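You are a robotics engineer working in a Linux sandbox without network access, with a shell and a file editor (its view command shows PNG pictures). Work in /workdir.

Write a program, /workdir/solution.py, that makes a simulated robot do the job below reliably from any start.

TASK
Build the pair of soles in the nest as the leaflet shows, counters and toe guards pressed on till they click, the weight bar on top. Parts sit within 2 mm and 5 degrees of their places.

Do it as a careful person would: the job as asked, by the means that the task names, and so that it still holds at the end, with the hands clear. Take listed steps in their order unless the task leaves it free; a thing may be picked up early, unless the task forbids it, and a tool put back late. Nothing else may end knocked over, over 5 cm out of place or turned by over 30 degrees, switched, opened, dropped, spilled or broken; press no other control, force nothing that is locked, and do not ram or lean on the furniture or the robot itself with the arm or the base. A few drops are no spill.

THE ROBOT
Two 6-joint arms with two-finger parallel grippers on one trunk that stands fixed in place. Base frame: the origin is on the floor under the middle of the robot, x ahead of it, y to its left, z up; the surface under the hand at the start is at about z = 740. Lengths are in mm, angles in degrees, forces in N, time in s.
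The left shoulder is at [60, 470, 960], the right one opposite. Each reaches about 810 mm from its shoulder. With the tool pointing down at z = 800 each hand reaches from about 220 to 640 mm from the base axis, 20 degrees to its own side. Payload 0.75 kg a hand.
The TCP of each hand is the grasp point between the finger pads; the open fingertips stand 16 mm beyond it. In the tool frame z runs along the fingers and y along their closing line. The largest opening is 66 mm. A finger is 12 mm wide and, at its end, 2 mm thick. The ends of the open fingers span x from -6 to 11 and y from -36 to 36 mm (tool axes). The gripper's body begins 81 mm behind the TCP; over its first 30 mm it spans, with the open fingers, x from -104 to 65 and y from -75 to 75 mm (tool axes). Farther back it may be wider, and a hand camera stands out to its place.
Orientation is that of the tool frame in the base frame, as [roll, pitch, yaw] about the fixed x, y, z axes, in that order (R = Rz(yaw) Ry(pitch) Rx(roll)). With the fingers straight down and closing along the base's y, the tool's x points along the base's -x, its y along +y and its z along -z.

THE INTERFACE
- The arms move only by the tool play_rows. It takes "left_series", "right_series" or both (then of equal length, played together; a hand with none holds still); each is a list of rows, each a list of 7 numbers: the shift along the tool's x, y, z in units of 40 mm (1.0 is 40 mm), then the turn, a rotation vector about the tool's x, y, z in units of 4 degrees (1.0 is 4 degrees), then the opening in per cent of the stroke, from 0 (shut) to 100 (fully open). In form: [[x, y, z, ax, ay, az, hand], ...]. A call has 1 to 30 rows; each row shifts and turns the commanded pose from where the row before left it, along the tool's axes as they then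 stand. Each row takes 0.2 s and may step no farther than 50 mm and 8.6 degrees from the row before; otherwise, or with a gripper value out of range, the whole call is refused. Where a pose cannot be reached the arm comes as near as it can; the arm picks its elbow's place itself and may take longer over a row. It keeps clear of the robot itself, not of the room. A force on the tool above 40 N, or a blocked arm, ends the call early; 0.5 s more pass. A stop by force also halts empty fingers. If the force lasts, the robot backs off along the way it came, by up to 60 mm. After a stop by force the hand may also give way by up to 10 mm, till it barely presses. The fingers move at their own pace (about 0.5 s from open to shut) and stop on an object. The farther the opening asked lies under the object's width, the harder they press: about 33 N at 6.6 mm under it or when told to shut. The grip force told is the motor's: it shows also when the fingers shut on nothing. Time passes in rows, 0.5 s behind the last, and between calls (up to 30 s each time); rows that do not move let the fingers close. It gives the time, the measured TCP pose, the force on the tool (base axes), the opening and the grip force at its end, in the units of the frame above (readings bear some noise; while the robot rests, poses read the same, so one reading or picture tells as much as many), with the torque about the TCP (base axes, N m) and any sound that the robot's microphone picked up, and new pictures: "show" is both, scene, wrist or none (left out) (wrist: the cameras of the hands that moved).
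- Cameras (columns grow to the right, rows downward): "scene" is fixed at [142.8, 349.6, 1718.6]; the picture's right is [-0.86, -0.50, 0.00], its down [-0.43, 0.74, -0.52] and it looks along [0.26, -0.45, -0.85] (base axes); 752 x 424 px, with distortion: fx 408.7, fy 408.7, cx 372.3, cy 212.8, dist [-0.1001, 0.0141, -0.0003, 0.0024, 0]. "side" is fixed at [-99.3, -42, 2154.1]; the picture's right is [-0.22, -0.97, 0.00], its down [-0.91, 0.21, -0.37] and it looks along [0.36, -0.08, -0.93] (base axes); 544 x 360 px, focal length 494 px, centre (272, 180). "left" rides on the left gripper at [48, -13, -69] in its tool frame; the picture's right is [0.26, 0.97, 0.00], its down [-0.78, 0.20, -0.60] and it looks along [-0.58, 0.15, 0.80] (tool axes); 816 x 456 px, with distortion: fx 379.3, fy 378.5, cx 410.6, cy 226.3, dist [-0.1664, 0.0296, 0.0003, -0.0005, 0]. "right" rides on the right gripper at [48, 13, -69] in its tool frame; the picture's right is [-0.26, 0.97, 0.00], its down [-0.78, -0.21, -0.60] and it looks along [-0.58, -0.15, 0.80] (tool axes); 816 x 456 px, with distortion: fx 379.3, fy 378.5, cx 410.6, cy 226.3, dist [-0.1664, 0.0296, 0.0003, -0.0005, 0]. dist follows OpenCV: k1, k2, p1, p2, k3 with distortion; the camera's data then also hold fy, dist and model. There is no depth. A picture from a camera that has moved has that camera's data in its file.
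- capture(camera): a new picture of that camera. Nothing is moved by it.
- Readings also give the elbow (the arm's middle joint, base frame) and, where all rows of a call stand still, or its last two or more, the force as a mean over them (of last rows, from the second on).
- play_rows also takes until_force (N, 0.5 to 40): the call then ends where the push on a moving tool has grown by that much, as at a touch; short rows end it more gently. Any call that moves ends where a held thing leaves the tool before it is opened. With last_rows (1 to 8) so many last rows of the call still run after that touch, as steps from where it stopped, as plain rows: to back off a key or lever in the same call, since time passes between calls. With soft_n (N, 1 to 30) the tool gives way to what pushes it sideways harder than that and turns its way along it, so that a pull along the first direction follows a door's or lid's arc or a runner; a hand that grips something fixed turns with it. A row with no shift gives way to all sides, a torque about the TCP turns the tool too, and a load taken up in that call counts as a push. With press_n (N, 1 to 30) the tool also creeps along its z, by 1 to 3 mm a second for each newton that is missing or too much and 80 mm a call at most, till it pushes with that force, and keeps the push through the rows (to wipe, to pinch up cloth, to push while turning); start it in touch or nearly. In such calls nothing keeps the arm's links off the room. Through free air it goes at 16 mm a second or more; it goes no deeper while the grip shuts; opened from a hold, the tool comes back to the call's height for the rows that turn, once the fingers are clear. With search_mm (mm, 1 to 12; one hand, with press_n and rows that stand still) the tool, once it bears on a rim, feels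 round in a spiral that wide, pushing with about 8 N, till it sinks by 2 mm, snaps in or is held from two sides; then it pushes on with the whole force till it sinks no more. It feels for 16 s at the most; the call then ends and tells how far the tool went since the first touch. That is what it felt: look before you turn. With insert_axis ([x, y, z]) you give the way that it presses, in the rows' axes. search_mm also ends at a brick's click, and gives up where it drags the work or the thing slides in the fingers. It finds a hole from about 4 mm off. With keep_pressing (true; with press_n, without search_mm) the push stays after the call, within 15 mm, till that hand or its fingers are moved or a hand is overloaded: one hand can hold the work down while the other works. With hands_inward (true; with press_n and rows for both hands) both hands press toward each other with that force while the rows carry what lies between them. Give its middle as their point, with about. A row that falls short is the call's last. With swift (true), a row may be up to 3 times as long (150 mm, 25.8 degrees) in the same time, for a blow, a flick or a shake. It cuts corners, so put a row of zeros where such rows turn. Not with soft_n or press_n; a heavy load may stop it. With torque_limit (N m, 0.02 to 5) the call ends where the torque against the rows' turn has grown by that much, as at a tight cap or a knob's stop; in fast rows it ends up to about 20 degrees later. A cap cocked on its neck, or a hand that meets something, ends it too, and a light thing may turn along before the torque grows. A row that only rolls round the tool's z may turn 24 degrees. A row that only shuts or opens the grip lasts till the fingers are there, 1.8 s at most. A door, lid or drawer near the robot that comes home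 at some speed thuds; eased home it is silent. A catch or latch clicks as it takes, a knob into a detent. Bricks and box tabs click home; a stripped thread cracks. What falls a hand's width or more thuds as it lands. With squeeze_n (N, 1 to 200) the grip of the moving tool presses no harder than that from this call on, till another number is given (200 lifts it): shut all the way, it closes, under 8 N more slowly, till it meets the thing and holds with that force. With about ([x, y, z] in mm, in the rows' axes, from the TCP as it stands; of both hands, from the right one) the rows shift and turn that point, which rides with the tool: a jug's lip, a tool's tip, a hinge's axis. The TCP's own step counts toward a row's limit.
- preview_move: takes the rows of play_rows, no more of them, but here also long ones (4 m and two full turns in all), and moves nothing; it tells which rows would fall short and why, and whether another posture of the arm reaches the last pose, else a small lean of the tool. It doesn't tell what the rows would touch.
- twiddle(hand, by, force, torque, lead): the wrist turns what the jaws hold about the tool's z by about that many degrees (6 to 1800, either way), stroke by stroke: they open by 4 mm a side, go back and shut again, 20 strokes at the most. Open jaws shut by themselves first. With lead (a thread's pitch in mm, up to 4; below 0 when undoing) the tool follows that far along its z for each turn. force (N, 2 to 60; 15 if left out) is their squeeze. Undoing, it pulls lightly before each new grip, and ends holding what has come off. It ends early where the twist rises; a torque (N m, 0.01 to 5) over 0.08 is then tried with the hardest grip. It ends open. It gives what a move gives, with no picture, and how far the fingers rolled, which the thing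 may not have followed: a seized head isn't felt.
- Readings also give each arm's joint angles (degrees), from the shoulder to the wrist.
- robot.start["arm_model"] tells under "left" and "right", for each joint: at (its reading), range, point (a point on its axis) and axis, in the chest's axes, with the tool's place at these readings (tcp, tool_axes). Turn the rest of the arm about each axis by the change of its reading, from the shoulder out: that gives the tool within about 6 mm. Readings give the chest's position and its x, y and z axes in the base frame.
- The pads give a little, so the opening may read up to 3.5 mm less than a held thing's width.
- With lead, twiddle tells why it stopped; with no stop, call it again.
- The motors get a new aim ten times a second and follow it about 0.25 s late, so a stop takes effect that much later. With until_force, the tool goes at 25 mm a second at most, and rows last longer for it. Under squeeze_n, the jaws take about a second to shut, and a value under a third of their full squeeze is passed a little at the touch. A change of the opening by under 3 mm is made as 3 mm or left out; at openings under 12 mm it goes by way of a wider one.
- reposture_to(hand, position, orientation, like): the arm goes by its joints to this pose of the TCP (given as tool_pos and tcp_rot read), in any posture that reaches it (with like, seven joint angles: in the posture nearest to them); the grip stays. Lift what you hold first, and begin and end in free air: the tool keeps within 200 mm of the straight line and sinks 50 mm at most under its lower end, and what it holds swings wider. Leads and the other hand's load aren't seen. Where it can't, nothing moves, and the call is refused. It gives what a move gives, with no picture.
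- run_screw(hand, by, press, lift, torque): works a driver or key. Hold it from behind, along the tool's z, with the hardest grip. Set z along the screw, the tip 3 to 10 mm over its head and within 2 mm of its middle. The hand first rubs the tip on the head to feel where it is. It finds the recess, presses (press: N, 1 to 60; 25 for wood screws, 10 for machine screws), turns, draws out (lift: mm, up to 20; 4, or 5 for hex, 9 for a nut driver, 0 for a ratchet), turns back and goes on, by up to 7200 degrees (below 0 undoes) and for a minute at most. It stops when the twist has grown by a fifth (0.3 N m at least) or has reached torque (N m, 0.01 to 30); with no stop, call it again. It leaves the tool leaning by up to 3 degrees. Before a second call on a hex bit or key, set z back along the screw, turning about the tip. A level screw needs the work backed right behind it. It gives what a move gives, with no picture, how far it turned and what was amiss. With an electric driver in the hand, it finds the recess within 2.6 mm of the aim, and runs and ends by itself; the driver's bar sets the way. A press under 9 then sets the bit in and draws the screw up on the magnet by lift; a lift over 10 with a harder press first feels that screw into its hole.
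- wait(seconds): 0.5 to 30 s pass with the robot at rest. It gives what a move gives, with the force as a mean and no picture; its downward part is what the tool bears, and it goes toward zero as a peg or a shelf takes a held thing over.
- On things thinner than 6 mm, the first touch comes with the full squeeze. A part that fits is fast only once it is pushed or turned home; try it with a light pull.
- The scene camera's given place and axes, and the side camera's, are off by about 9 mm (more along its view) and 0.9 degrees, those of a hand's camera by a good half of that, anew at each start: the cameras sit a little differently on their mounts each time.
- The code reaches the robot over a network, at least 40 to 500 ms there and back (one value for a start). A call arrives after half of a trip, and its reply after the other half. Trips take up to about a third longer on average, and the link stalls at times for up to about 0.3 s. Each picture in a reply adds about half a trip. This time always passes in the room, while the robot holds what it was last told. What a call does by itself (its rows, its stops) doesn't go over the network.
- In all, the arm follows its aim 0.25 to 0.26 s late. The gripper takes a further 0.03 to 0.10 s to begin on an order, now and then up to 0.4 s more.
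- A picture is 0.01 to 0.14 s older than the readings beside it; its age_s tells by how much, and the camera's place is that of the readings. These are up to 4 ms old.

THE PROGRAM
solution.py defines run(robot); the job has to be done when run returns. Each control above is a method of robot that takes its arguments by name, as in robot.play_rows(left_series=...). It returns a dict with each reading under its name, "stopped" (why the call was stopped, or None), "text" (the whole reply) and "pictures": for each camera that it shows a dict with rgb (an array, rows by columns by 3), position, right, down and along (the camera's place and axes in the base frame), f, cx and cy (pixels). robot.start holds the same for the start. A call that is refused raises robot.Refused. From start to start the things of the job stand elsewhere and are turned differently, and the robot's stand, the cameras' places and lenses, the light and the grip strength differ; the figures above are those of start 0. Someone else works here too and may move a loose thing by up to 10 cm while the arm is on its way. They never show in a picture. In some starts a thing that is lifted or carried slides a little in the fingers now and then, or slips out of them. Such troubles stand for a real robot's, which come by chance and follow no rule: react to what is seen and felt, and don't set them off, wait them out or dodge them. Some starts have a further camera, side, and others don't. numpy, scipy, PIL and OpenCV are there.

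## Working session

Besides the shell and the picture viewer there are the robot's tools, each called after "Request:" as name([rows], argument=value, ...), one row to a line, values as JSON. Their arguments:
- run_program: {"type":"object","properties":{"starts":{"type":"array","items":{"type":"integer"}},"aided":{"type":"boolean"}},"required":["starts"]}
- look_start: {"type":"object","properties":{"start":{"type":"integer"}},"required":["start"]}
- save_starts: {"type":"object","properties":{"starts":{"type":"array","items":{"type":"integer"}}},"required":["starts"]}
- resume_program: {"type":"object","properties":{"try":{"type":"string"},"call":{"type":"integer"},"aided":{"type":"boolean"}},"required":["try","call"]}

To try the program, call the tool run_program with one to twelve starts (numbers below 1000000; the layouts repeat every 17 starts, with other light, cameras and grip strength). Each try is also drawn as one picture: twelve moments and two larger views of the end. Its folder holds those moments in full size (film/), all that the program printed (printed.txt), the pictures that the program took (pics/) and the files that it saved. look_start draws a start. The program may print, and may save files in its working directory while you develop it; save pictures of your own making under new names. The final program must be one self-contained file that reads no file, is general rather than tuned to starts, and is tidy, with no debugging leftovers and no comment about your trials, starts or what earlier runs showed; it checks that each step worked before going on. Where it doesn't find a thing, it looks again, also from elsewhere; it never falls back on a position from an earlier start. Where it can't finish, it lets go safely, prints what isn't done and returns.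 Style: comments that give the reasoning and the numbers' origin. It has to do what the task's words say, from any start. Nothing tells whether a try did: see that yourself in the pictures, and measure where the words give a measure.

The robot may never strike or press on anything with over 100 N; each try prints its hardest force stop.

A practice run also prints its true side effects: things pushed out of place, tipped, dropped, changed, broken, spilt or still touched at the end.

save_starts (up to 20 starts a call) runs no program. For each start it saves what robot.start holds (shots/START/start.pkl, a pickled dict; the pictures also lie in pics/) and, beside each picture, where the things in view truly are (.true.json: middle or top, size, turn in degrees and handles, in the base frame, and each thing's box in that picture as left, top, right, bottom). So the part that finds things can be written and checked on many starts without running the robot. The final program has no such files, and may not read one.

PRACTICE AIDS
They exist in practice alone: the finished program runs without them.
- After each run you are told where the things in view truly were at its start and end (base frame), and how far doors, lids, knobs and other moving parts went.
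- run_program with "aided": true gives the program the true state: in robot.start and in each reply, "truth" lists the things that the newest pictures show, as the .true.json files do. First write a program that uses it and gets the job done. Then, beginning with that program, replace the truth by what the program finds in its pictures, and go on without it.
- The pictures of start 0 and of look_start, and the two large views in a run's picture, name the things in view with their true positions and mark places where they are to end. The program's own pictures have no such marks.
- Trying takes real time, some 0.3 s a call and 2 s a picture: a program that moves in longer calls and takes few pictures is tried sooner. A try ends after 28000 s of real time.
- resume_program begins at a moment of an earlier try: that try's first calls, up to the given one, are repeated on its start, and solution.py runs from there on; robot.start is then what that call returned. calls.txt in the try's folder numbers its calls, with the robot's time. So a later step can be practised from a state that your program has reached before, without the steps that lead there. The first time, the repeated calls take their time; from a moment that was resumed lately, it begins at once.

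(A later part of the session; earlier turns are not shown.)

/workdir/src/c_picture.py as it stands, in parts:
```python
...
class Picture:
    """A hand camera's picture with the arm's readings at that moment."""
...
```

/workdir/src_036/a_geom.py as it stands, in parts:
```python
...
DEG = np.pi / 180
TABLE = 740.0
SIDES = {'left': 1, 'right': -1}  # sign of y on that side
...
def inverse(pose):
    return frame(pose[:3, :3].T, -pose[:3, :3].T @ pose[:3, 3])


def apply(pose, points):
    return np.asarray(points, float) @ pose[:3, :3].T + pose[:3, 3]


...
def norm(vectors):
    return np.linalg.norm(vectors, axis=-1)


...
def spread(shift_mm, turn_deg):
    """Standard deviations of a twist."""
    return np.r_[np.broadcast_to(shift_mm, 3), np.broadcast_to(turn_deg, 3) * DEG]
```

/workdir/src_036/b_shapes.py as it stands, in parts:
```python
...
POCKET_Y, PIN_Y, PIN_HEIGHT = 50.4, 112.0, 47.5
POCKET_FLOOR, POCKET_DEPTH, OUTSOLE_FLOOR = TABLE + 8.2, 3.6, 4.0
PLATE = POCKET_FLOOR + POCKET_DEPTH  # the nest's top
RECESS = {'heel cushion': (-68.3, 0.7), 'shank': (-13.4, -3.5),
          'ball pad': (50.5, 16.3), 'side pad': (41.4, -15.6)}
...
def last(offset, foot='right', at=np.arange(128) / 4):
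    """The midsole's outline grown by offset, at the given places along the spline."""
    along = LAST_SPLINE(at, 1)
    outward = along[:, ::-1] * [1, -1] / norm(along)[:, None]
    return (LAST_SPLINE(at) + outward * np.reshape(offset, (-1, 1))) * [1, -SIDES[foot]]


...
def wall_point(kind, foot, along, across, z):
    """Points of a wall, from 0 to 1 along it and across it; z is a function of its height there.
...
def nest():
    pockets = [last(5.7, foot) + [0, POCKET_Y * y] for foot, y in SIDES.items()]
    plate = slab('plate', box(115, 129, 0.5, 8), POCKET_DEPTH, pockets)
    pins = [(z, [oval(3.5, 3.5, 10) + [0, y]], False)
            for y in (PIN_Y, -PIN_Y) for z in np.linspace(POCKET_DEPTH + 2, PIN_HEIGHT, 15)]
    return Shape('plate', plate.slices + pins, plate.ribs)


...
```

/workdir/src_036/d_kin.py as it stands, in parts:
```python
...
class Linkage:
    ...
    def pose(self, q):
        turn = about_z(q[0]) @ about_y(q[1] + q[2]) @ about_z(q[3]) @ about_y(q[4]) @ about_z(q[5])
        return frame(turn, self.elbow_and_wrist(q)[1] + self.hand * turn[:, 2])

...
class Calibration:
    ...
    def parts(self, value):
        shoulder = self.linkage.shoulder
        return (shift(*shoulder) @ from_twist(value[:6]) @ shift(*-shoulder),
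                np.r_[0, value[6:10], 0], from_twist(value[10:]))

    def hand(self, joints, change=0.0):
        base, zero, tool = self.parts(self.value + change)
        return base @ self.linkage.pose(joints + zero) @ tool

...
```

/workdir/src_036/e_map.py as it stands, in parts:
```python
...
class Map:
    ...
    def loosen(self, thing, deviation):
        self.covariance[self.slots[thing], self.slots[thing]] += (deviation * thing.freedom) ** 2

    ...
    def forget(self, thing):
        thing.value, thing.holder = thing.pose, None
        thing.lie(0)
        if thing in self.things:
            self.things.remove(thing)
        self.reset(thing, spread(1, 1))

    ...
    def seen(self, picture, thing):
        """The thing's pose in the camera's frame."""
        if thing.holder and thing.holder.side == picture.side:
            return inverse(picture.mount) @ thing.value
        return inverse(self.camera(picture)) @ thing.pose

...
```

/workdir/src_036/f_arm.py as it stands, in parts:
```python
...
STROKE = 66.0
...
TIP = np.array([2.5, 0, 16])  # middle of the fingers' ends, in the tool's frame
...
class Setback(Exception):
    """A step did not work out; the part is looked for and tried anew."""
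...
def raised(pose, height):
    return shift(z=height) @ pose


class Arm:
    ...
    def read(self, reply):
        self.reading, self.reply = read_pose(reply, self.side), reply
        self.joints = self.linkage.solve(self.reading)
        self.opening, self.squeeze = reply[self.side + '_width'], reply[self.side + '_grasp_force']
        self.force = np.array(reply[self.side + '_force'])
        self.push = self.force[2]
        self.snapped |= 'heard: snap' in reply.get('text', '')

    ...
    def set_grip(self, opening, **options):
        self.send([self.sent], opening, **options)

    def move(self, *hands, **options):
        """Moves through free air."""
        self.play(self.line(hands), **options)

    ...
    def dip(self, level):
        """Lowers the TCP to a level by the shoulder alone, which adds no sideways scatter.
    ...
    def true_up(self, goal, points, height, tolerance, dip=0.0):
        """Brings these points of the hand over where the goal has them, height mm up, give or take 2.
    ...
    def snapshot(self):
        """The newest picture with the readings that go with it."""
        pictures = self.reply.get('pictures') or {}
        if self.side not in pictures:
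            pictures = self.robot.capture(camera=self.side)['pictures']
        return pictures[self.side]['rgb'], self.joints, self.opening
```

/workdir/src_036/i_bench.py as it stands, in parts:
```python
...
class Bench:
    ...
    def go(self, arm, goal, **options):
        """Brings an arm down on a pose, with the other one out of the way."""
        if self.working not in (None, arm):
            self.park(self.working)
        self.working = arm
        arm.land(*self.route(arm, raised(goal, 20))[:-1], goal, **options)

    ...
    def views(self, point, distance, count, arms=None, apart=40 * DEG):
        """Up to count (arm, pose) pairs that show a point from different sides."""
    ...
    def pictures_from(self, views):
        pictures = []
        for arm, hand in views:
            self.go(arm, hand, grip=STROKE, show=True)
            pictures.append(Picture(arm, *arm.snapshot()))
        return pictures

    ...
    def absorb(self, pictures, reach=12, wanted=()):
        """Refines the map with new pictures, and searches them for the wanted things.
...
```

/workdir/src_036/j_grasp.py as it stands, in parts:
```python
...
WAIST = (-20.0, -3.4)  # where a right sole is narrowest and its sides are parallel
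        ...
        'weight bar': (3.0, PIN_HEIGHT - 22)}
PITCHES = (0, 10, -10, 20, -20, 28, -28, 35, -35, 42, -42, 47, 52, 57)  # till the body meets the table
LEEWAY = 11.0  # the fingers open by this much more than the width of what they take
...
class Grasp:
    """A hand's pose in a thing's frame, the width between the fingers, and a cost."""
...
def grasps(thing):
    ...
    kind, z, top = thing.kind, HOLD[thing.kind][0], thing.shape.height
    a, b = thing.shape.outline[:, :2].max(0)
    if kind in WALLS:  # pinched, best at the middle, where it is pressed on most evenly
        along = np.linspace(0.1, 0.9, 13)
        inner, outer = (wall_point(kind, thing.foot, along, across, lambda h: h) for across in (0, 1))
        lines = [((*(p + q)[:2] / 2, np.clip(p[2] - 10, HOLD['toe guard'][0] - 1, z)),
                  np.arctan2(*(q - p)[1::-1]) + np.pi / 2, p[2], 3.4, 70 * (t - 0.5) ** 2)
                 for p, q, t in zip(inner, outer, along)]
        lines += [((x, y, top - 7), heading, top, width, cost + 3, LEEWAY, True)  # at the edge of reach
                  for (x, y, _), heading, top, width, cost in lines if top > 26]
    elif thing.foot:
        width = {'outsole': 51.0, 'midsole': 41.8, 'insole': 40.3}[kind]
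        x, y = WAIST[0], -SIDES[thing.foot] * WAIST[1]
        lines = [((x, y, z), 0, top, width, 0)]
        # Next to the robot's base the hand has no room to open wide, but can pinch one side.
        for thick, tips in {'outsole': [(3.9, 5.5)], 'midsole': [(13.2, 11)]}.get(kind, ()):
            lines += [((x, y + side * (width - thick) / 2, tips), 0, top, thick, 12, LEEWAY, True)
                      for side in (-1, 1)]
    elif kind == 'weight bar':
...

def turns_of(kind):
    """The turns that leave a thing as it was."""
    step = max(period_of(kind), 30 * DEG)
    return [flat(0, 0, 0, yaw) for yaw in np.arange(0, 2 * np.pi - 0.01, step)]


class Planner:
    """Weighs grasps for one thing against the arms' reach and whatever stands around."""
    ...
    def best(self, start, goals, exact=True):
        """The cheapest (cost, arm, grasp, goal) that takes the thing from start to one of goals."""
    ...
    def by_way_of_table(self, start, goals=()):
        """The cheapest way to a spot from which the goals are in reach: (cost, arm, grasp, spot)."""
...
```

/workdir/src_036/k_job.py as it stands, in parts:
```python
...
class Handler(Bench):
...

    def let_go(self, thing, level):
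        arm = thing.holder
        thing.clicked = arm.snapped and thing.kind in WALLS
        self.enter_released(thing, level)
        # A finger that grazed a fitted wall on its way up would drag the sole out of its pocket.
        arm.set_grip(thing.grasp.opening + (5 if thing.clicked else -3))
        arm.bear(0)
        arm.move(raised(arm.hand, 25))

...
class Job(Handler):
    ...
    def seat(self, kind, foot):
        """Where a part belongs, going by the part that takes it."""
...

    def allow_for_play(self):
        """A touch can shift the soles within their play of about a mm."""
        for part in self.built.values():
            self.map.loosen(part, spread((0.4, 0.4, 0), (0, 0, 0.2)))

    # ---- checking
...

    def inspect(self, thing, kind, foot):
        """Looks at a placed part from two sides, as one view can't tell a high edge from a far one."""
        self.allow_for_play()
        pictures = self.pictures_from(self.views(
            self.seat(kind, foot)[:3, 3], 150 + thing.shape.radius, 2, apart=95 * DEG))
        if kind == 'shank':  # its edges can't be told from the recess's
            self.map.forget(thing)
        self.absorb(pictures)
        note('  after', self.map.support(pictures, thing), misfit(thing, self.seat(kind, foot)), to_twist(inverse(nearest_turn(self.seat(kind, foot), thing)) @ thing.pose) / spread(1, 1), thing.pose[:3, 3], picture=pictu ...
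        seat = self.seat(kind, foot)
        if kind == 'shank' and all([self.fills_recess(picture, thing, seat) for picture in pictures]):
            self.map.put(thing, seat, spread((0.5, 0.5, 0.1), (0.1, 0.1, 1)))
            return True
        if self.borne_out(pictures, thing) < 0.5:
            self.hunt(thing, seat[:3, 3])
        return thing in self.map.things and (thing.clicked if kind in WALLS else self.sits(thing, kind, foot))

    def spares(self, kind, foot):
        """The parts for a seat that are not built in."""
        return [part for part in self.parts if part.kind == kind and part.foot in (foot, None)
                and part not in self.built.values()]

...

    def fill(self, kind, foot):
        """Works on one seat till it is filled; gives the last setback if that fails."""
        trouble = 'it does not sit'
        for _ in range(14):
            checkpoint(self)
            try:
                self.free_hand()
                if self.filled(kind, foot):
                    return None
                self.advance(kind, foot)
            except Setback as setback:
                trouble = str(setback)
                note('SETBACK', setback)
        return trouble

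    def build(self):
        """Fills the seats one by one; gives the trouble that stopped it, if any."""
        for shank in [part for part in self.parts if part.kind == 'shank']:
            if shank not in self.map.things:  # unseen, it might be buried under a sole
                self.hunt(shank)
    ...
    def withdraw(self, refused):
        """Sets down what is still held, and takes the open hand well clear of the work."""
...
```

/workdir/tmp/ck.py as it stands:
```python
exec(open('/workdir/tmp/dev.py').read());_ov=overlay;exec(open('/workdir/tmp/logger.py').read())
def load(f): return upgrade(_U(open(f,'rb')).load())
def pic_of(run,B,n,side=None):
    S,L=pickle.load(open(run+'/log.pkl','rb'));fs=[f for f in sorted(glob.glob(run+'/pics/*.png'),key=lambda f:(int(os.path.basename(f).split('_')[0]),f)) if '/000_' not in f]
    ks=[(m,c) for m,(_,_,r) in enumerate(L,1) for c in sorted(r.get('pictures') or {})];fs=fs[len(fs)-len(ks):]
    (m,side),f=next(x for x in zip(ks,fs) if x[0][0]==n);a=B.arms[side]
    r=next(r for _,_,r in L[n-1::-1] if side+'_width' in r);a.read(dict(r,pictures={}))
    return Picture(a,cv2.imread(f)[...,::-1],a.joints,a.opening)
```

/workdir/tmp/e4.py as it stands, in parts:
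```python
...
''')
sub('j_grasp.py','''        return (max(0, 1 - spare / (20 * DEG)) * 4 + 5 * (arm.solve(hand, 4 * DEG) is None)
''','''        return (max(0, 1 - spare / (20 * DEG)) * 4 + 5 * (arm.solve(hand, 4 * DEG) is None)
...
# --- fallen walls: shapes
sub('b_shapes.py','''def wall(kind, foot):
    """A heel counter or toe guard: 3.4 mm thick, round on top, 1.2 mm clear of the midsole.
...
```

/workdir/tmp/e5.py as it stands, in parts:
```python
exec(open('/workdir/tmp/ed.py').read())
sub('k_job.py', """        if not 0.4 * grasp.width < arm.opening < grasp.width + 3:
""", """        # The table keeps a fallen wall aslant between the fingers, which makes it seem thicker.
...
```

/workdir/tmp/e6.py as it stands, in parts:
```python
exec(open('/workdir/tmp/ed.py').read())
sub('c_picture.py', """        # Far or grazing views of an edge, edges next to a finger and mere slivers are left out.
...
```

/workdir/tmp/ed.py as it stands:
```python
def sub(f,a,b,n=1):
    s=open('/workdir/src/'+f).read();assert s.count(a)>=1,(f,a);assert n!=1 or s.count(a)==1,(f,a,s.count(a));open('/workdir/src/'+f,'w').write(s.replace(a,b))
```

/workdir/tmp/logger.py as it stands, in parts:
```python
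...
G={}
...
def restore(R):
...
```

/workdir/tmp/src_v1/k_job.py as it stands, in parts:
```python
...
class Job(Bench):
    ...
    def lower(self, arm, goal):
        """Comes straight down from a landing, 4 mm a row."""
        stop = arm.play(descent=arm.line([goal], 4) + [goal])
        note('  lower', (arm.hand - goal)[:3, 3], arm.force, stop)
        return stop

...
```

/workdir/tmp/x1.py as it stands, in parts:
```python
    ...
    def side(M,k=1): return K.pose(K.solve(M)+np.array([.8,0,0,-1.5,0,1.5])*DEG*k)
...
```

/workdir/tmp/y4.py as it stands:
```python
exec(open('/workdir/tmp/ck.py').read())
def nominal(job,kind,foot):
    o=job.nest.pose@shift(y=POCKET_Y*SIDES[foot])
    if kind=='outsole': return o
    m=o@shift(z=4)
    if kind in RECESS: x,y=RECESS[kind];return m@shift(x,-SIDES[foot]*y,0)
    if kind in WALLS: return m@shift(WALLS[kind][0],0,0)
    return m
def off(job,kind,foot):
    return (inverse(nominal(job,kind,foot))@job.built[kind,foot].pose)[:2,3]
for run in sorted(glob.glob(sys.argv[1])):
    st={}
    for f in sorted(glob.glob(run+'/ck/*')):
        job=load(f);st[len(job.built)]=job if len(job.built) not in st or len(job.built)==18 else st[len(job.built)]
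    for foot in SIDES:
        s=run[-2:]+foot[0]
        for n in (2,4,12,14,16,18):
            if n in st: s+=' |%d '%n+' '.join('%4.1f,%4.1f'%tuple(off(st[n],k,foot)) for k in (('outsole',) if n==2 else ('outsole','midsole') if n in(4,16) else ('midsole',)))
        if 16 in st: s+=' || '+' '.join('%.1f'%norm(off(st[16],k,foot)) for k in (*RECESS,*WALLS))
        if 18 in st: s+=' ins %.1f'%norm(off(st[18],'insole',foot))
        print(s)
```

View /workdir/runs/036_start48/film.png

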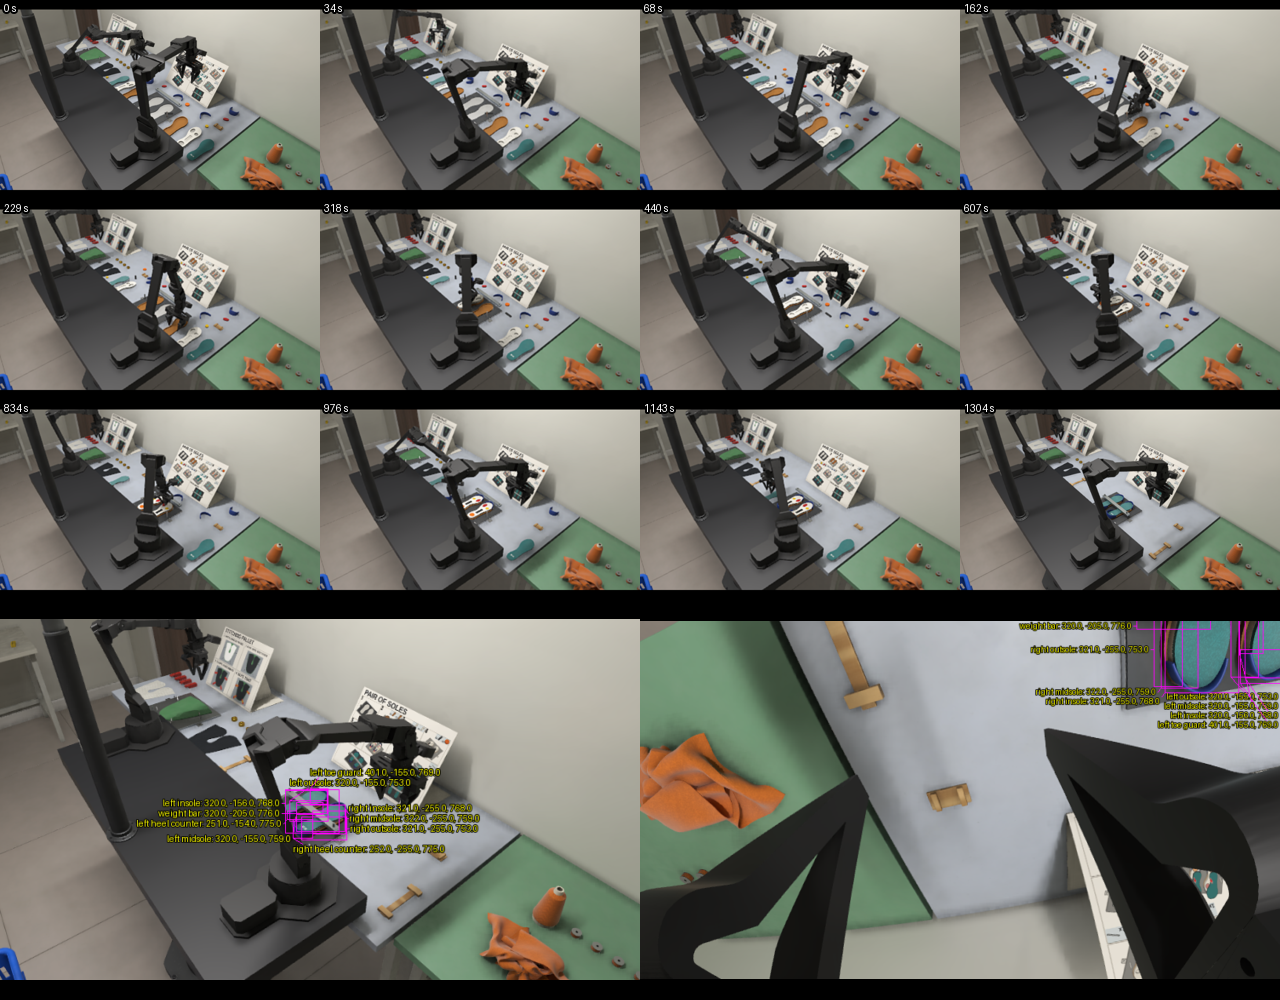

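```bash
cd /workdir; cat > tmp/y5.py <<'EOF'
exec(open('/workdir/tmp/y4.py').read().split('for run in')[0])
T={35:((320,-105),(321,-54,321,-54,320,-54),(320,-156,320,-156,319,-157)),37:((320,-105),(320,-55,320,-55,319,-55),(321,-155,321,-155,321,-155)),
38:((320,-5),(321,45,321,45,320,44),(320,-54,320,-54,320,-54)),39:((320,-105),(320,-55,319,-55,320,-56),(320,-155,320,-155,319,-155)),
41:((370,-55),(370,-5,370,-4,369,-4),(370,-106,370,-106,370,-106)),43:((320,-155),(320,-105,320,-106,320,-106),(320,-205,320,-205,320,-205)),
44:((320,-155),(321,-104,321,-104,322,-104),(320,-206,319,-206,319,-206)),46:((370,45),(370,95,369,96,369,95),(371,-6,371,-6,370,-7)),48:((320,-205),(320,-155,320,-155,320,-156),(321,-255,322,-255,321,-255))}
E=[]
for s,(c,*tr) in T.items():
    st={}
    for f in sorted(glob.glob(f'runs/036_start{s}/ck/*')):
        job=load(f);st.setdefault(len(job.built),job)
    for foot,t in zip(SIDES,tr):
        t=np.reshape(t,(3,2))-c-[0,POCKET_Y*SIDES[foot]]
        a,b=st[16],st[18];d=lambda k:off(b,k,foot)-off(a,k,foot)
        w=(d('toe guard')+d('heel counter'))/2
        print(s,foot[0],'moved: out',d('outsole'),'toe',d('toe guard'),'heel',d('heel counter'),'| out err',off(b,'outsole',foot)-t[0],'mid16',off(a,'midsole',foot)-t[1],'ins',off(b,'insole',foot)-t[2])
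        E.append(np.r_[off(b,'outsole',foot)-t[0],off(a,'outsole',foot)-t[0],off(a,'midsole',foot)-t[1],off(a,'midsole',foot)+w-t[1],off(a,'midsole',foot)+d('outsole')-t[1],off(b,'midsole',foot)-t[1],off(b,'insole',foot)-t[2]])
E=np.array(E);print('out18 out16 mid16 mid+walls mid+out mid18 ins');print(E.mean(0));print(np.sqrt(np.maximum(E.var(0)-1/12,0)))
S,L=pickle.load(open('runs/036_start48/log.pkl','rb'));o=[]
for n,kw,r in L:
    for s in SIDES:
        if s+'_series' in kw and 10<(g:=kw[s+'_series'][-1][6]*.66)<60 and r[s+'_grasp_force']<3: o.append((s[0],round(g,1),round(r[s+'_width']-g,1)))
print(sorted(set(o)))
EOF
python tmp/y5.py
```

```text
35 l moved: out [ 0.25 -0.6 ] toe [ 0.04 -0.38] heel [-0.19 -0.46] | out err [-0.03 -0.77] mid16 [-0.54  0.26] ins [ 0.1  -0.19]
35 r moved: out [-0.37  0.04] toe [-0.09  0.3 ] heel [-0.41 -0.04] | out err [-0.77 -0.3 ] mid16 [-0.63 -0.73] ins [0.43 0.02]
37 l moved: out [0.02 0.09] toe [-0.46  0.76] heel [-0.14  0.19] | out err [ 0.09 -0.16] mid16 [-0.5  -0.17] ins [-0.06 -0.28]
37 r moved: out [ 0.68 -0.12] toe [0.33 0.19] heel [-0.33  0.43] | out err [ 0.06 -0.64] mid16 [-0.29 -0.49] ins [-0.09 -0.28]
38 l moved: out [ 0.12 -0.66] toe [-0.27 -0.49] heel [-0.4  -0.07] | out err [ 0.57 -0.8 ] mid16 [ 0.12 -0.55] ins [-0.3 -0.4]
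38 r moved: out [-0.55 -0.07] toe [-0.94 -0.35] heel [-0.66  0.02] | out err [ 0.33 -1.03] mid16 [ 0.61 -0.48] ins [ 0.17 -0.31]
39 l moved: out [ 0.39 -0.94] toe [ 0.03 -1.6 ] heel [-0.03 -0.01] | out err [ 0.27 -0.39] mid16 [0.41 0.12] ins [-0.45  0.15]
39 r moved: out [0.21 0.05] toe [-0.17 -0.03] heel [-0.29  0.3 ] | out err [ 0.17 -0.25] mid16 [-0.43 -0.31] ins [-0.04 -0.06]
41 l moved: out [0.39 0.03] toe [-0.11 -0.4 ] heel [-0.15  0.39] | out err [0.44 0.12] mid16 [-0.41 -0.67] ins [-0.   -0.07]
41 r moved: out [ 0.26 -0.07] toe [0.72 0.66] heel [-0.1  -0.14] | out err [ 0.14 -0.12] mid16 [-0.31 -0.47] ins [-0.13 -0.26]
43 l moved: out [ 0.57 -0.9 ] toe [0.78 0.44] heel [ 0.23 -1.48] | out err [ 0.3  -0.41] mid16 [-0.85  1.43] ins [-0.2  -0.13]
43 r moved: out [0.3  0.76] toe [-0.12  0.97] heel [-0.16 -0.25] | out err [ 0.2  -0.21] mid16 [-0.16 -1.09] ins [-0.   -0.18]
44 l moved: out [0.56 0.41] toe [0.17 0.83] heel [-0.29 -0.02] | out err [0.75 0.05] mid16 [ 0.2  -0.62] ins [-0.14 -0.06]
44 r moved: out [-0.03  0.2 ] toe [-0.18 -0.48] heel [-0.27  0.19] | out err [-0.17  0.06] mid16 [ 0.24 -0.63] ins [-0.15 -0.45]
46 l moved: out [ 0.13 -0.7 ] toe [-0.37 -0.04] heel [-0.24 -1.35] | out err [-0.11  0.26] mid16 [0.33 0.13] ins [-0.61 -0.05]
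46 r moved: out [0.23 0.17] toe [0.84 1.34] heel [ 0.04 -0.1 ] | out err [-0.44 -0.13] mid16 [-1.07 -0.69] ins [ 0.09 -0.09]
48 l moved: out [ 0.57 -0.34] toe [0.13 0.66] heel [-0.65 -0.3 ] | out err [ 0.75 -0.35] mid16 [-0.21 -0.35] ins [-0.12  0.16]
48 r moved: out [0.16 0.36] toe [0.7  0.01] heel [-0.19  0.25] | out err [ 0.26 -0.07] mid16 [-0.37 -0.15] ins [-0.27  0.25]
out18 out16 mid16 mid+walls mid+out mid18 ins
[ 0.16 -0.28 -0.06 -0.16 -0.21 -0.3  -0.3  -0.3   0.   -0.43 -0.14 -0.17 -0.1  -0.12]
[0.23 0.17 0.2  0.37 0.33 0.45 0.18 0.32 0.38 0.24 0.27 0.31 0.   0.  ]
[('l', 11.4, -0.1), ('l', 14.4, -0.1), ('l', 22.0, 0.3), ('l', 25.0, -1.3), ('l', 25.0, -1.1), ('l', 29.0, 0.4), ('l', 32.0, 0.2), ('l', 38.0, 0.2), ('l', 41.0, -0.1), ('l', 48.3, -0.2), ('l', 49.8, -0.1), ('l', 51.3, -0.2), ('l', 52.8, 0.1), ('r', 14.4, -0.4), ('r', 14.4, -0.1), ('r', 14.4, 1.7), ('r', 19.4, -0.3), ('r', 19.4, -0.1), ('r', 22.0, 0.3), ('r', 25.0, -1.1), ('r', 25.0, -0.8), ('r', 25.0, 0.3), ('r', 25.0, 0.8), ('r', 25.0, 1.0), ('r', 29.0, 0.4), ('r', 30.0, -0.3), ('r', 32.0, 0.0), ('r', 32.0, 0.2), ('r', 33.0, -0.1), ('r', 38.0, 0.2), ('r', 41.0, -0.1), ('r', 44.0, -0.1), ('r', 47.0, -0.5), ('r', 47.0, -0.3), ('r', 48.3, -0.2), ('r', 49.8, -0.3), ('r', 49.8, 0.1), ('r', 51.3, -0.5), ('r', 51.3, -0.2), ('r', 52.8, 0.1), ('r', 52.8, 0.3), ('r', 59.0, 0.1)]
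```

```bash
cd /workdir; cat > tmp/e7.py <<'EOF'
exec(open('/workdir/tmp/ed.py').read())
sub('j_grasp.py', """def turns_of(kind):""", '''def straddles(thing, push):
    """All ways to stand astride an outsole's waist or a counter's top, ready to push it that way.

    The hand is set off to one side, so that only one finger touches as they close.
    """
    if thing.kind == 'outsole':
        middle = np.array([WAIST[0], -SIDES[thing.foot] * WAIST[1], thing.shape.height])
        lines, depth, leeway = [(middle - [0, 25.5, 0], middle + [0, 25.5, 0])], 3.5, STROKE - 51
    else:
        lines, depth, leeway = zip(*(wall_point(thing.kind, thing.foot, np.linspace(0.2, 0.8, 9), across,
                                                lambda h: h) for across in (0, 1))), 7, 26
    ways = []
    for p, q in lines:
        across = (q - p) / norm(q - p)
        share = push @ thing.pose[:3, :3] @ across / norm(push)
        tips = (p + q) / 2 + np.sign(share) * across * (leeway / 2 - 5) - [0, 0, depth]
        ways += [Grasp(tips, np.arctan2(*across[1::-1]) + turn, pitch * DEG, p[2], norm(q - p),
                       30 * (1 - share ** 2), leeway)
                 for turn in (np.pi / 2, -np.pi / 2) for pitch in PITCHES]
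    return ways


def turns_of(kind):''')
sub('k_job.py', """    def let_go(self, thing, level):""", '''    def nudge(self, thing, push):
        """Shoves a thing a millimetre or so with a closing finger, which is far finer than the arm."""
        _, arm, grasp, _ = Planner(self, thing, lambda _: straddles(thing, push)).best(thing.pose, [thing.pose])
        if arm is None:
            raise Setback(f'no arm can push the {thing.name}')
        goal = thing.pose @ grasp.hand
        self.go(arm, raised(goal, 20), grip=grasp.opening)
        arm.true_up(goal, TIP[None], 20, 1.0)
        arm.lower(raised(goal, 1))
        if arm.dip(goal[2, 3]):
            picture, cloud = Picture(arm, *arm.snapshot()), thing.shape.cloud
            self.absorb([picture])
            # The outline is filled in, as the finger's edge may meet it between two of its points.
            surface = np.linspace(cloud[:-1], cloud[1:], 8)[:, norm(np.diff(cloud, axis=0)) < 6]
            x, y, z = apply(picture.mount @ self.map.seen(picture, thing), surface).T
            way = push @ arm.hand[:3, 1]
            facing = y[(abs(x - TIP[0]) < 6) & (abs(y) < arm.opening / 2) & (z < TIP[2])]
            note('  nudge', thing.name, arm.side, np.degrees(np.arcsin(grasp.hand[2, 0])), push, arm.hand[:3, 1] * way, arm.opening, facing.min(), facing.max(), (arm.hand - goal)[:3, 3], picture=picture)
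            if len(facing):
                arm.set_grip(2 * (max(-np.sign(way) * facing) - abs(way)), squeeze_n=15)
                note('  closed', arm.grip, arm.opening, arm.squeeze)
                arm.set_grip(grasp.opening)
        arm.move(raised(arm.hand, 25))

    def let_go(self, thing, level):''')
sub('k_job.py', """    def allow_for_play(self):
        \"\"\"A touch can shift the soles within their play of about a mm.\"\"\"
        for part in self.built.values():
            self.map.loosen(part, spread((0.4, 0.4, 0), (0, 0, 0.2)))
""", '''    def allow_for_play(self, times=1):
        """A touch can shift the soles within their play of about a mm."""
        for part in self.built.values():
            self.map.loosen(part, times * spread((0.4, 0.4, 0), (0, 0, 0.2)))
''')
sub('k_job.py', """    def fill(self, kind, foot):""", '''    def drift(self, foot):
        """How far the heel and the ball of a finished sole lie off their places, in the nest's axes.

        The midsole is hidden by now; it is taken to lie a third of the way from outsole to insole.
        """
        outsole, insole = (inverse(self.seat('outsole', foot)) @ self.built[kind, foot].pose
                           for kind in ('outsole', 'insole'))
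        points = np.array([(RECESS[kind][0], 0, 0) for kind in ('heel cushion', 'ball pad')])
        return (apply(outsole, points) - points + (insole - outsole)[:3, 3] / 3) * [1, 1, 0]

    def centre(self, foot):
        """Brings a finished sole back to the middle of its pocket, from where pressing has shoved it.

        The plays of outsole, midsole and pad add up to 2.4 mm, which is more than is allowed.
        """
        axes = self.nest.pose[:3, :3]
        for attempt in range(5):
            heel, ball = self.drift(foot)
            note(' drift', foot, heel, ball, (inverse(self.seat('outsole', foot)) @ self.built['insole', foot].pose)[:2, 3])
            if max(norm(heel), norm(ball)) < 0.7 + 0.1 * attempt:
                return
            if abs(ball[1]) > 0.5 + 0.1 * attempt:
                # Pushed at the waist, the heel goes 1.6 times as far as the ball, till its play ends.
                room = max(POCKET_PLAY + heel[1] * np.sign(ball[1]), 0)
                way = 0.4 * abs(ball[1]) + 0.6 * min(1.6 * abs(ball[1]), room)
                self.nudge(self.built['outsole', foot], -np.sign(ball[1]) * way * axes[:, 1])
            else:  # pushed at the heel, the sole turns about its ball
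                self.nudge(self.built['heel counter', foot], -axes @ heel)
            self.allow_for_play(2)
            self.absorb(self.look_at('insole', foot))

    def fill(self, kind, foot):''')
sub('k_job.py', """    def inspect(self, thing, kind, foot):
        \"\"\"Looks at a placed part from two sides, as one view can't tell a high edge from a far one.\"\"\"
        self.allow_for_play()
        pictures = self.pictures_from(self.views(
            self.seat(kind, foot)[:3, 3], 150 + thing.shape.radius, 2, apart=95 * DEG))
""", '''    def look_at(self, seat, thing):
        """Pictures of a seat from two sides, as one view can't tell a high edge from a far one."""
        return self.pictures_from(self.views(seat[:3, 3], 150 + thing.shape.radius, 2, apart=95 * DEG))

    def inspect(self, thing, kind, foot):
        """Whether a part that was just placed sits, or has clicked home."""
        self.allow_for_play()
        pictures = self.look_at(self.seat(kind, foot), thing)
''')
sub('k_job.py', "self.absorb(self.look_at('insole', foot))", "self.absorb(self.look_at(self.seat('insole', foot), self.built['insole', foot]))")
sub('k_job.py', """                return trouble
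        return None
""", """                return trouble
            if kind == 'insole':
                with contextlib.suppress(Setback):  # each part still sits in the one that takes it
                    self.centre(foot)
        return None
""")
sub('b_shapes.py', "POCKET_FLOOR, POCKET_DEPTH, OUTSOLE_FLOOR = TABLE + 8.2, 3.6, 4.0", "POCKET_FLOOR, POCKET_DEPTH, POCKET_PLAY, OUTSOLE_FLOOR = TABLE + 8.2, 3.6, 1.1, 4.0")
sub('b_shapes.py', "last(5.7, foot)", "last(4.6 + POCKET_PLAY, foot)")
sub('j_grasp.py', """        lines += [((x, y, top - 7), heading, top, width, cost + 3, LEEWAY, True)  # at the edge of reach
                  for (x, y, _), heading, top, width, cost in lines if top > 26]
""", """        # At the edge of reach it is fetched by its top, and from there even aslant.
        lines += [((x, y, top - 7), heading + turn * DEG, top, width, cost + 3 + abs(turn) / 4,
                   LEEWAY + abs(turn) / 3, True)
                  for (x, y, _), heading, top, width, cost in lines if top > 26 for turn in (0, -40, 40)]
""")
sub('j_grasp.py', "47, 52, 57)", "47, 52, 55)")
EOF
python tmp/e7.py; cat tmp/x3.py; ls runs/036_start48/ck | tail -4; grep -n "weight bar" runs/036_start48/out.txt | head -3
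cat > tmp/x6.py <<'EOF'
def main(robot):
    job=G['job']=restore(robot);rng=np.random.default_rng(1)
    def tr():
        for x in job.working.reply.get('truth') or []:
            if 'outsole' in x['name'] or 'insole' in x['name']: print('      truth',x['name'],x['centre'],x['yaw'],x['tilt'])
    for foot in ('right','left'):
        job.centre(foot);tr()
    for k in range(4):
        foot=('right','left')[k%2];a=rng.uniform(0,6.3)
        note('UPSET',foot)
        job.nudge(job.built['outsole',foot],np.array([0,rng.choice([-1.5,1.5]),0]))
        job.allow_for_play(2);job.absorb(job.look_at(job.seat('insole',foot),job.built['insole',foot]));note(' upset drift',*job.drift(foot))
        job.nudge(job.built['heel counter',foot],1.5*np.array([np.cos(a),np.sin(a),0]))
        job.allow_for_play(2);job.absorb(job.look_at(job.seat('insole',foot),job.built['insole',foot]))
        job.centre(foot);tr()
    print(job.build());job.withdraw(robot.Refused)
EOF
cat > tmp/y6.py <<'EOF'
exec(open('/workdir/tmp/ck.py').read())
def note(*a,**k): pass
for run in sorted(glob.glob('runs/036_start*')):
    job=load(sorted(glob.glob(run+'/ck/*'))[-1])
    if len(job.built)<18: 
        t=job.spares('heel counter','left')[0];t0=time.time();r=Planner(job,t).by_way_of_table(t.pose,[job.seat('heel counter','left')]);print('36',r[0],r[3],time.time()-t0);continue
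    job.map.forget(job.parts[-1])
    for foot in SIDES:
        o=[]
        for kind,push in [('outsole',(0,1,0)),('outsole',(0,-1,0))]+[('heel counter',(np.cos(a),np.sin(a),0)) for a in np.arange(8)*np.pi/4]:
            t=job.built[kind,foot];c,arm,g,_=Planner(job,t,lambda _:straddles(t,np.array(push))).best(t.pose,[t.pose]);o.append('%.1f%s%d'%(c,arm.side[0],np.degrees(np.arcsin(g.hand[2,0]))) if arm else '-')
        print(run[-2:],foot[0],job.drift(foot)[:,:2].ravel(),*o)
EOF
python tmp/y6.py
```

```text
def main(robot):
    job=G['job']=restore(robot)
    if job is None:
        job=G['job']=Job(robot);job.survey()
        for t in job.parts: note(t.name,t.pose[:3,3] if t in job.map.things else 'MISSING')
    try: trouble=job.build()
    except (Setback,robot.Refused) as e: trouble=str(e)
    job.withdraw(robot.Refused);note('END',trouble,job.undone());print('END',trouble,job.undone(),'sim %.0f'%robot.t,file=sys.__stdout__)
0524_1181.5.pkl
0555_1234.0.pkl
0557_1241.5.pkl
0588_1292.5.pkl
19:  33   118 weight bar [ 459.66 -165.96  739.65]
548: 557  1242 weight bar None [ 459.82 -165.93  739.59] cost 1.99 right -10.0
586: 590  1300 RESULT weight bar None True
35 l [ 0.57  0.42  0.57 -0.39] 3.0r0 3.0r0 24.7r0 5.0r0 0.1r0 7.2r0 28.4r0 7.5r0 0.1r0 4.9r10
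35 r [ 0.34 -1.55  0.34 -0.64] 3.0r0 3.0r0 24.5r10 6.0r10 0.0r0 7.8r0 28.3r0 7.2r0 0.0r0 4.2r0
36 33.82171318783523 [[ -1.  -0.   0. 260.]
 [  0.  -1.   0.  80.]
 [  0.   0.   1. 740.]
 [  0.   0.   0.   1.]] 2.6909523010253906
37 l [-0.52 -0.08 -0.52 -0.49] 1.0r-20 3.0r0 28.5r0 8.5r0 0.0r0 9.7l0 29.3r0 10.6r0 0.0r0 7.4r0
37 r [ 0.92 -1.23  0.9   1.11] 3.1r0 3.1r0 28.6r0 7.4r0 0.0r0 11.1r0 29.5r0 10.9r0 0.0r0 8.7r0
38 l [ 0.7  -1.12  0.7  -1.12] 3.0l0 3.0l0 28.6l0 7.9l0 0.0l0 10.9l10 29.5l0 11.1l0 0.0l0 7.4l0
38 r [0.24 0.37 0.24 0.88] 3.3r-10 3.8r10 28.7r10 7.5r10 0.0r0 11.1l0 29.5l0 11.0r10 0.0r0 7.5r10
39 l [-0.01 -0.73 -0.01 -0.98] 1.0r-20 3.0r0 26.9r0 5.7r0 0.0r0 9.6l0 29.6r0 9.3r0 0.0r0 7.0r0
39 r [-0.38 -0.8  -0.4   0.97] 3.2r0 3.2r0 27.4r10 6.2r10 0.0r0 11.2r0 29.8r0 8.9r0 0.0r0 7.7r0
41 l [-0.3  -0.01 -0.3  -0.39] 1.1r-20 4.0r-20 0.0r0 0.0r0 0.1r0 0.0l0 0.0l0 0.0r0 0.1r0 0.0l0
41 r [ 0.02 -2.15  0.   -0.11] 0.8r10 3.0r0 0.0r0 0.1r0 0.0r0 0.0r0 0.0r0 0.1r0 0.0r0 0.0r0
43 l [-0.03 -0.73 -0.04 -1.52] 3.0r0 3.0r0 27.2r0 8.8r10 0.0r0 9.2r0 29.7r0 11.4r0 0.0r0 6.0r0
43 r [ 0.1  -1.14  0.09  0.74] 3.0r0 3.0r0 27.7r0 8.6r10 0.0r0 10.2r0 29.6r0 12.1r10 0.0r0 6.5r0
44 l [ 1.62  0.38  1.61 -0.53] 3.8r10 0.8r10 28.8r10 7.6r10 0.1r0 12.8r10 29.9r0 11.0r10 0.1r0 9.0r10
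44 r [-0.33 -1.93 -0.33 -1.15] 3.3r-10 4.0r-10 28.8r10 7.6r10 0.0r0 11.7r10 30.0r0 11.0r10 0.0r0 9.7r10
46 l [-0.25  0.56 -0.25  0.34] 3.0l0 3.0l0 0.0l0 0.1l0 0.1l0 0.0l0 0.0l0 0.1l0 0.1l0 0.0l0
46 r [ 0.53 -0.35  0.52  0.31] 4.0l-20 3.8r10 0.0l0 0.0r0 0.0l0 0.0l0 0.0l0 0.0r0 0.0l0 0.0l0
48 l [ 0.7  -0.39  0.69 -1.99] 3.3r0 0.3r0 27.5r28 8.3r10 0.1r0 10.5r0 29.9r0 11.8r10 0.1r0 6.8r0
48 r [ 1.25 -0.47  1.25  0.32] 3.3r-10 3.6r0 27.4r20 7.4r10 0.0r0 10.6r0 29.7r-10 10.9r10 0.0r0 6.8r0
```

```bash
cd /workdir; ls; wc -l src/*.py; cat tmp/x6.py; cat tmp/y6.py
```

```text
base.py
build.py
pics
runs
shots
solution.py
src
src_019
src_022
src_025
src_031
src_036
start0
tmp
    84 src/a_geom.py
   188 src/b_shapes.py
   287 src/c_picture.py
    96 src/d_kin.py
   167 src/e_map.py
   287 src/f_arm.py
   209 src/g_find.py
    91 src/h_room.py
   295 src/i_bench.py
   257 src/j_grasp.py
   478 src/k_job.py
  2439 total
def main(robot):
    job=G['job']=restore(robot);rng=np.random.default_rng(1)
    def tr():
        for x in job.working.reply.get('truth') or []:
            if 'outsole' in x['name'] or 'insole' in x['name']: print('      truth',x['name'],x['centre'],x['yaw'],x['tilt'])
    for foot in ('right','left'):
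        job.centre(foot);tr()
    for k in range(4):
        foot=('right','left')[k%2];a=rng.uniform(0,6.3)
        note('UPSET',foot)
        job.nudge(job.built['outsole',foot],np.array([0,rng.choice([-1.5,1.5]),0]))
        job.allow_for_play(2);job.absorb(job.look_at(job.seat('insole',foot),job.built['insole',foot]));note(' upset drift',*job.drift(foot))
        job.nudge(job.built['heel counter',foot],1.5*np.array([np.cos(a),np.sin(a),0]))
        job.allow_for_play(2);job.absorb(job.look_at(job.seat('insole',foot),job.built['insole',foot]))
        job.centre(foot);tr()
    print(job.build());job.withdraw(robot.Refused)
exec(open('/workdir/tmp/ck.py').read())
def note(*a,**k): pass
for run in sorted(glob.glob('runs/036_start*')):
    job=load(sorted(glob.glob(run+'/ck/*'))[-1])
    if len(job.built)<18: 
        t=job.spares('heel counter','left')[0];t0=time.time();r=Planner(job,t).by_way_of_table(t.pose,[job.seat('heel counter','left')]);print('36',r[0],r[3],time.time()-t0);continue
    job.map.forget(job.parts[-1])
    for foot in SIDES:
        o=[]
        for kind,push in [('outsole',(0,1,0)),('outsole',(0,-1,0))]+[('heel counter',(np.cos(a),np.sin(a),0)) for a in np.arange(8)*np.pi/4]:
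            t=job.built[kind,foot];c,arm,g,_=Planner(job,t,lambda _:straddles(t,np.array(push))).best(t.pose,[t.pose]);o.append('%.1f%s%d'%(c,arm.side[0],np.degrees(np.arcsin(g.hand[2,0]))) if arm else '-')
        print(run[-2:],foot[0],job.drift(foot)[:,:2].ravel(),*o)
```

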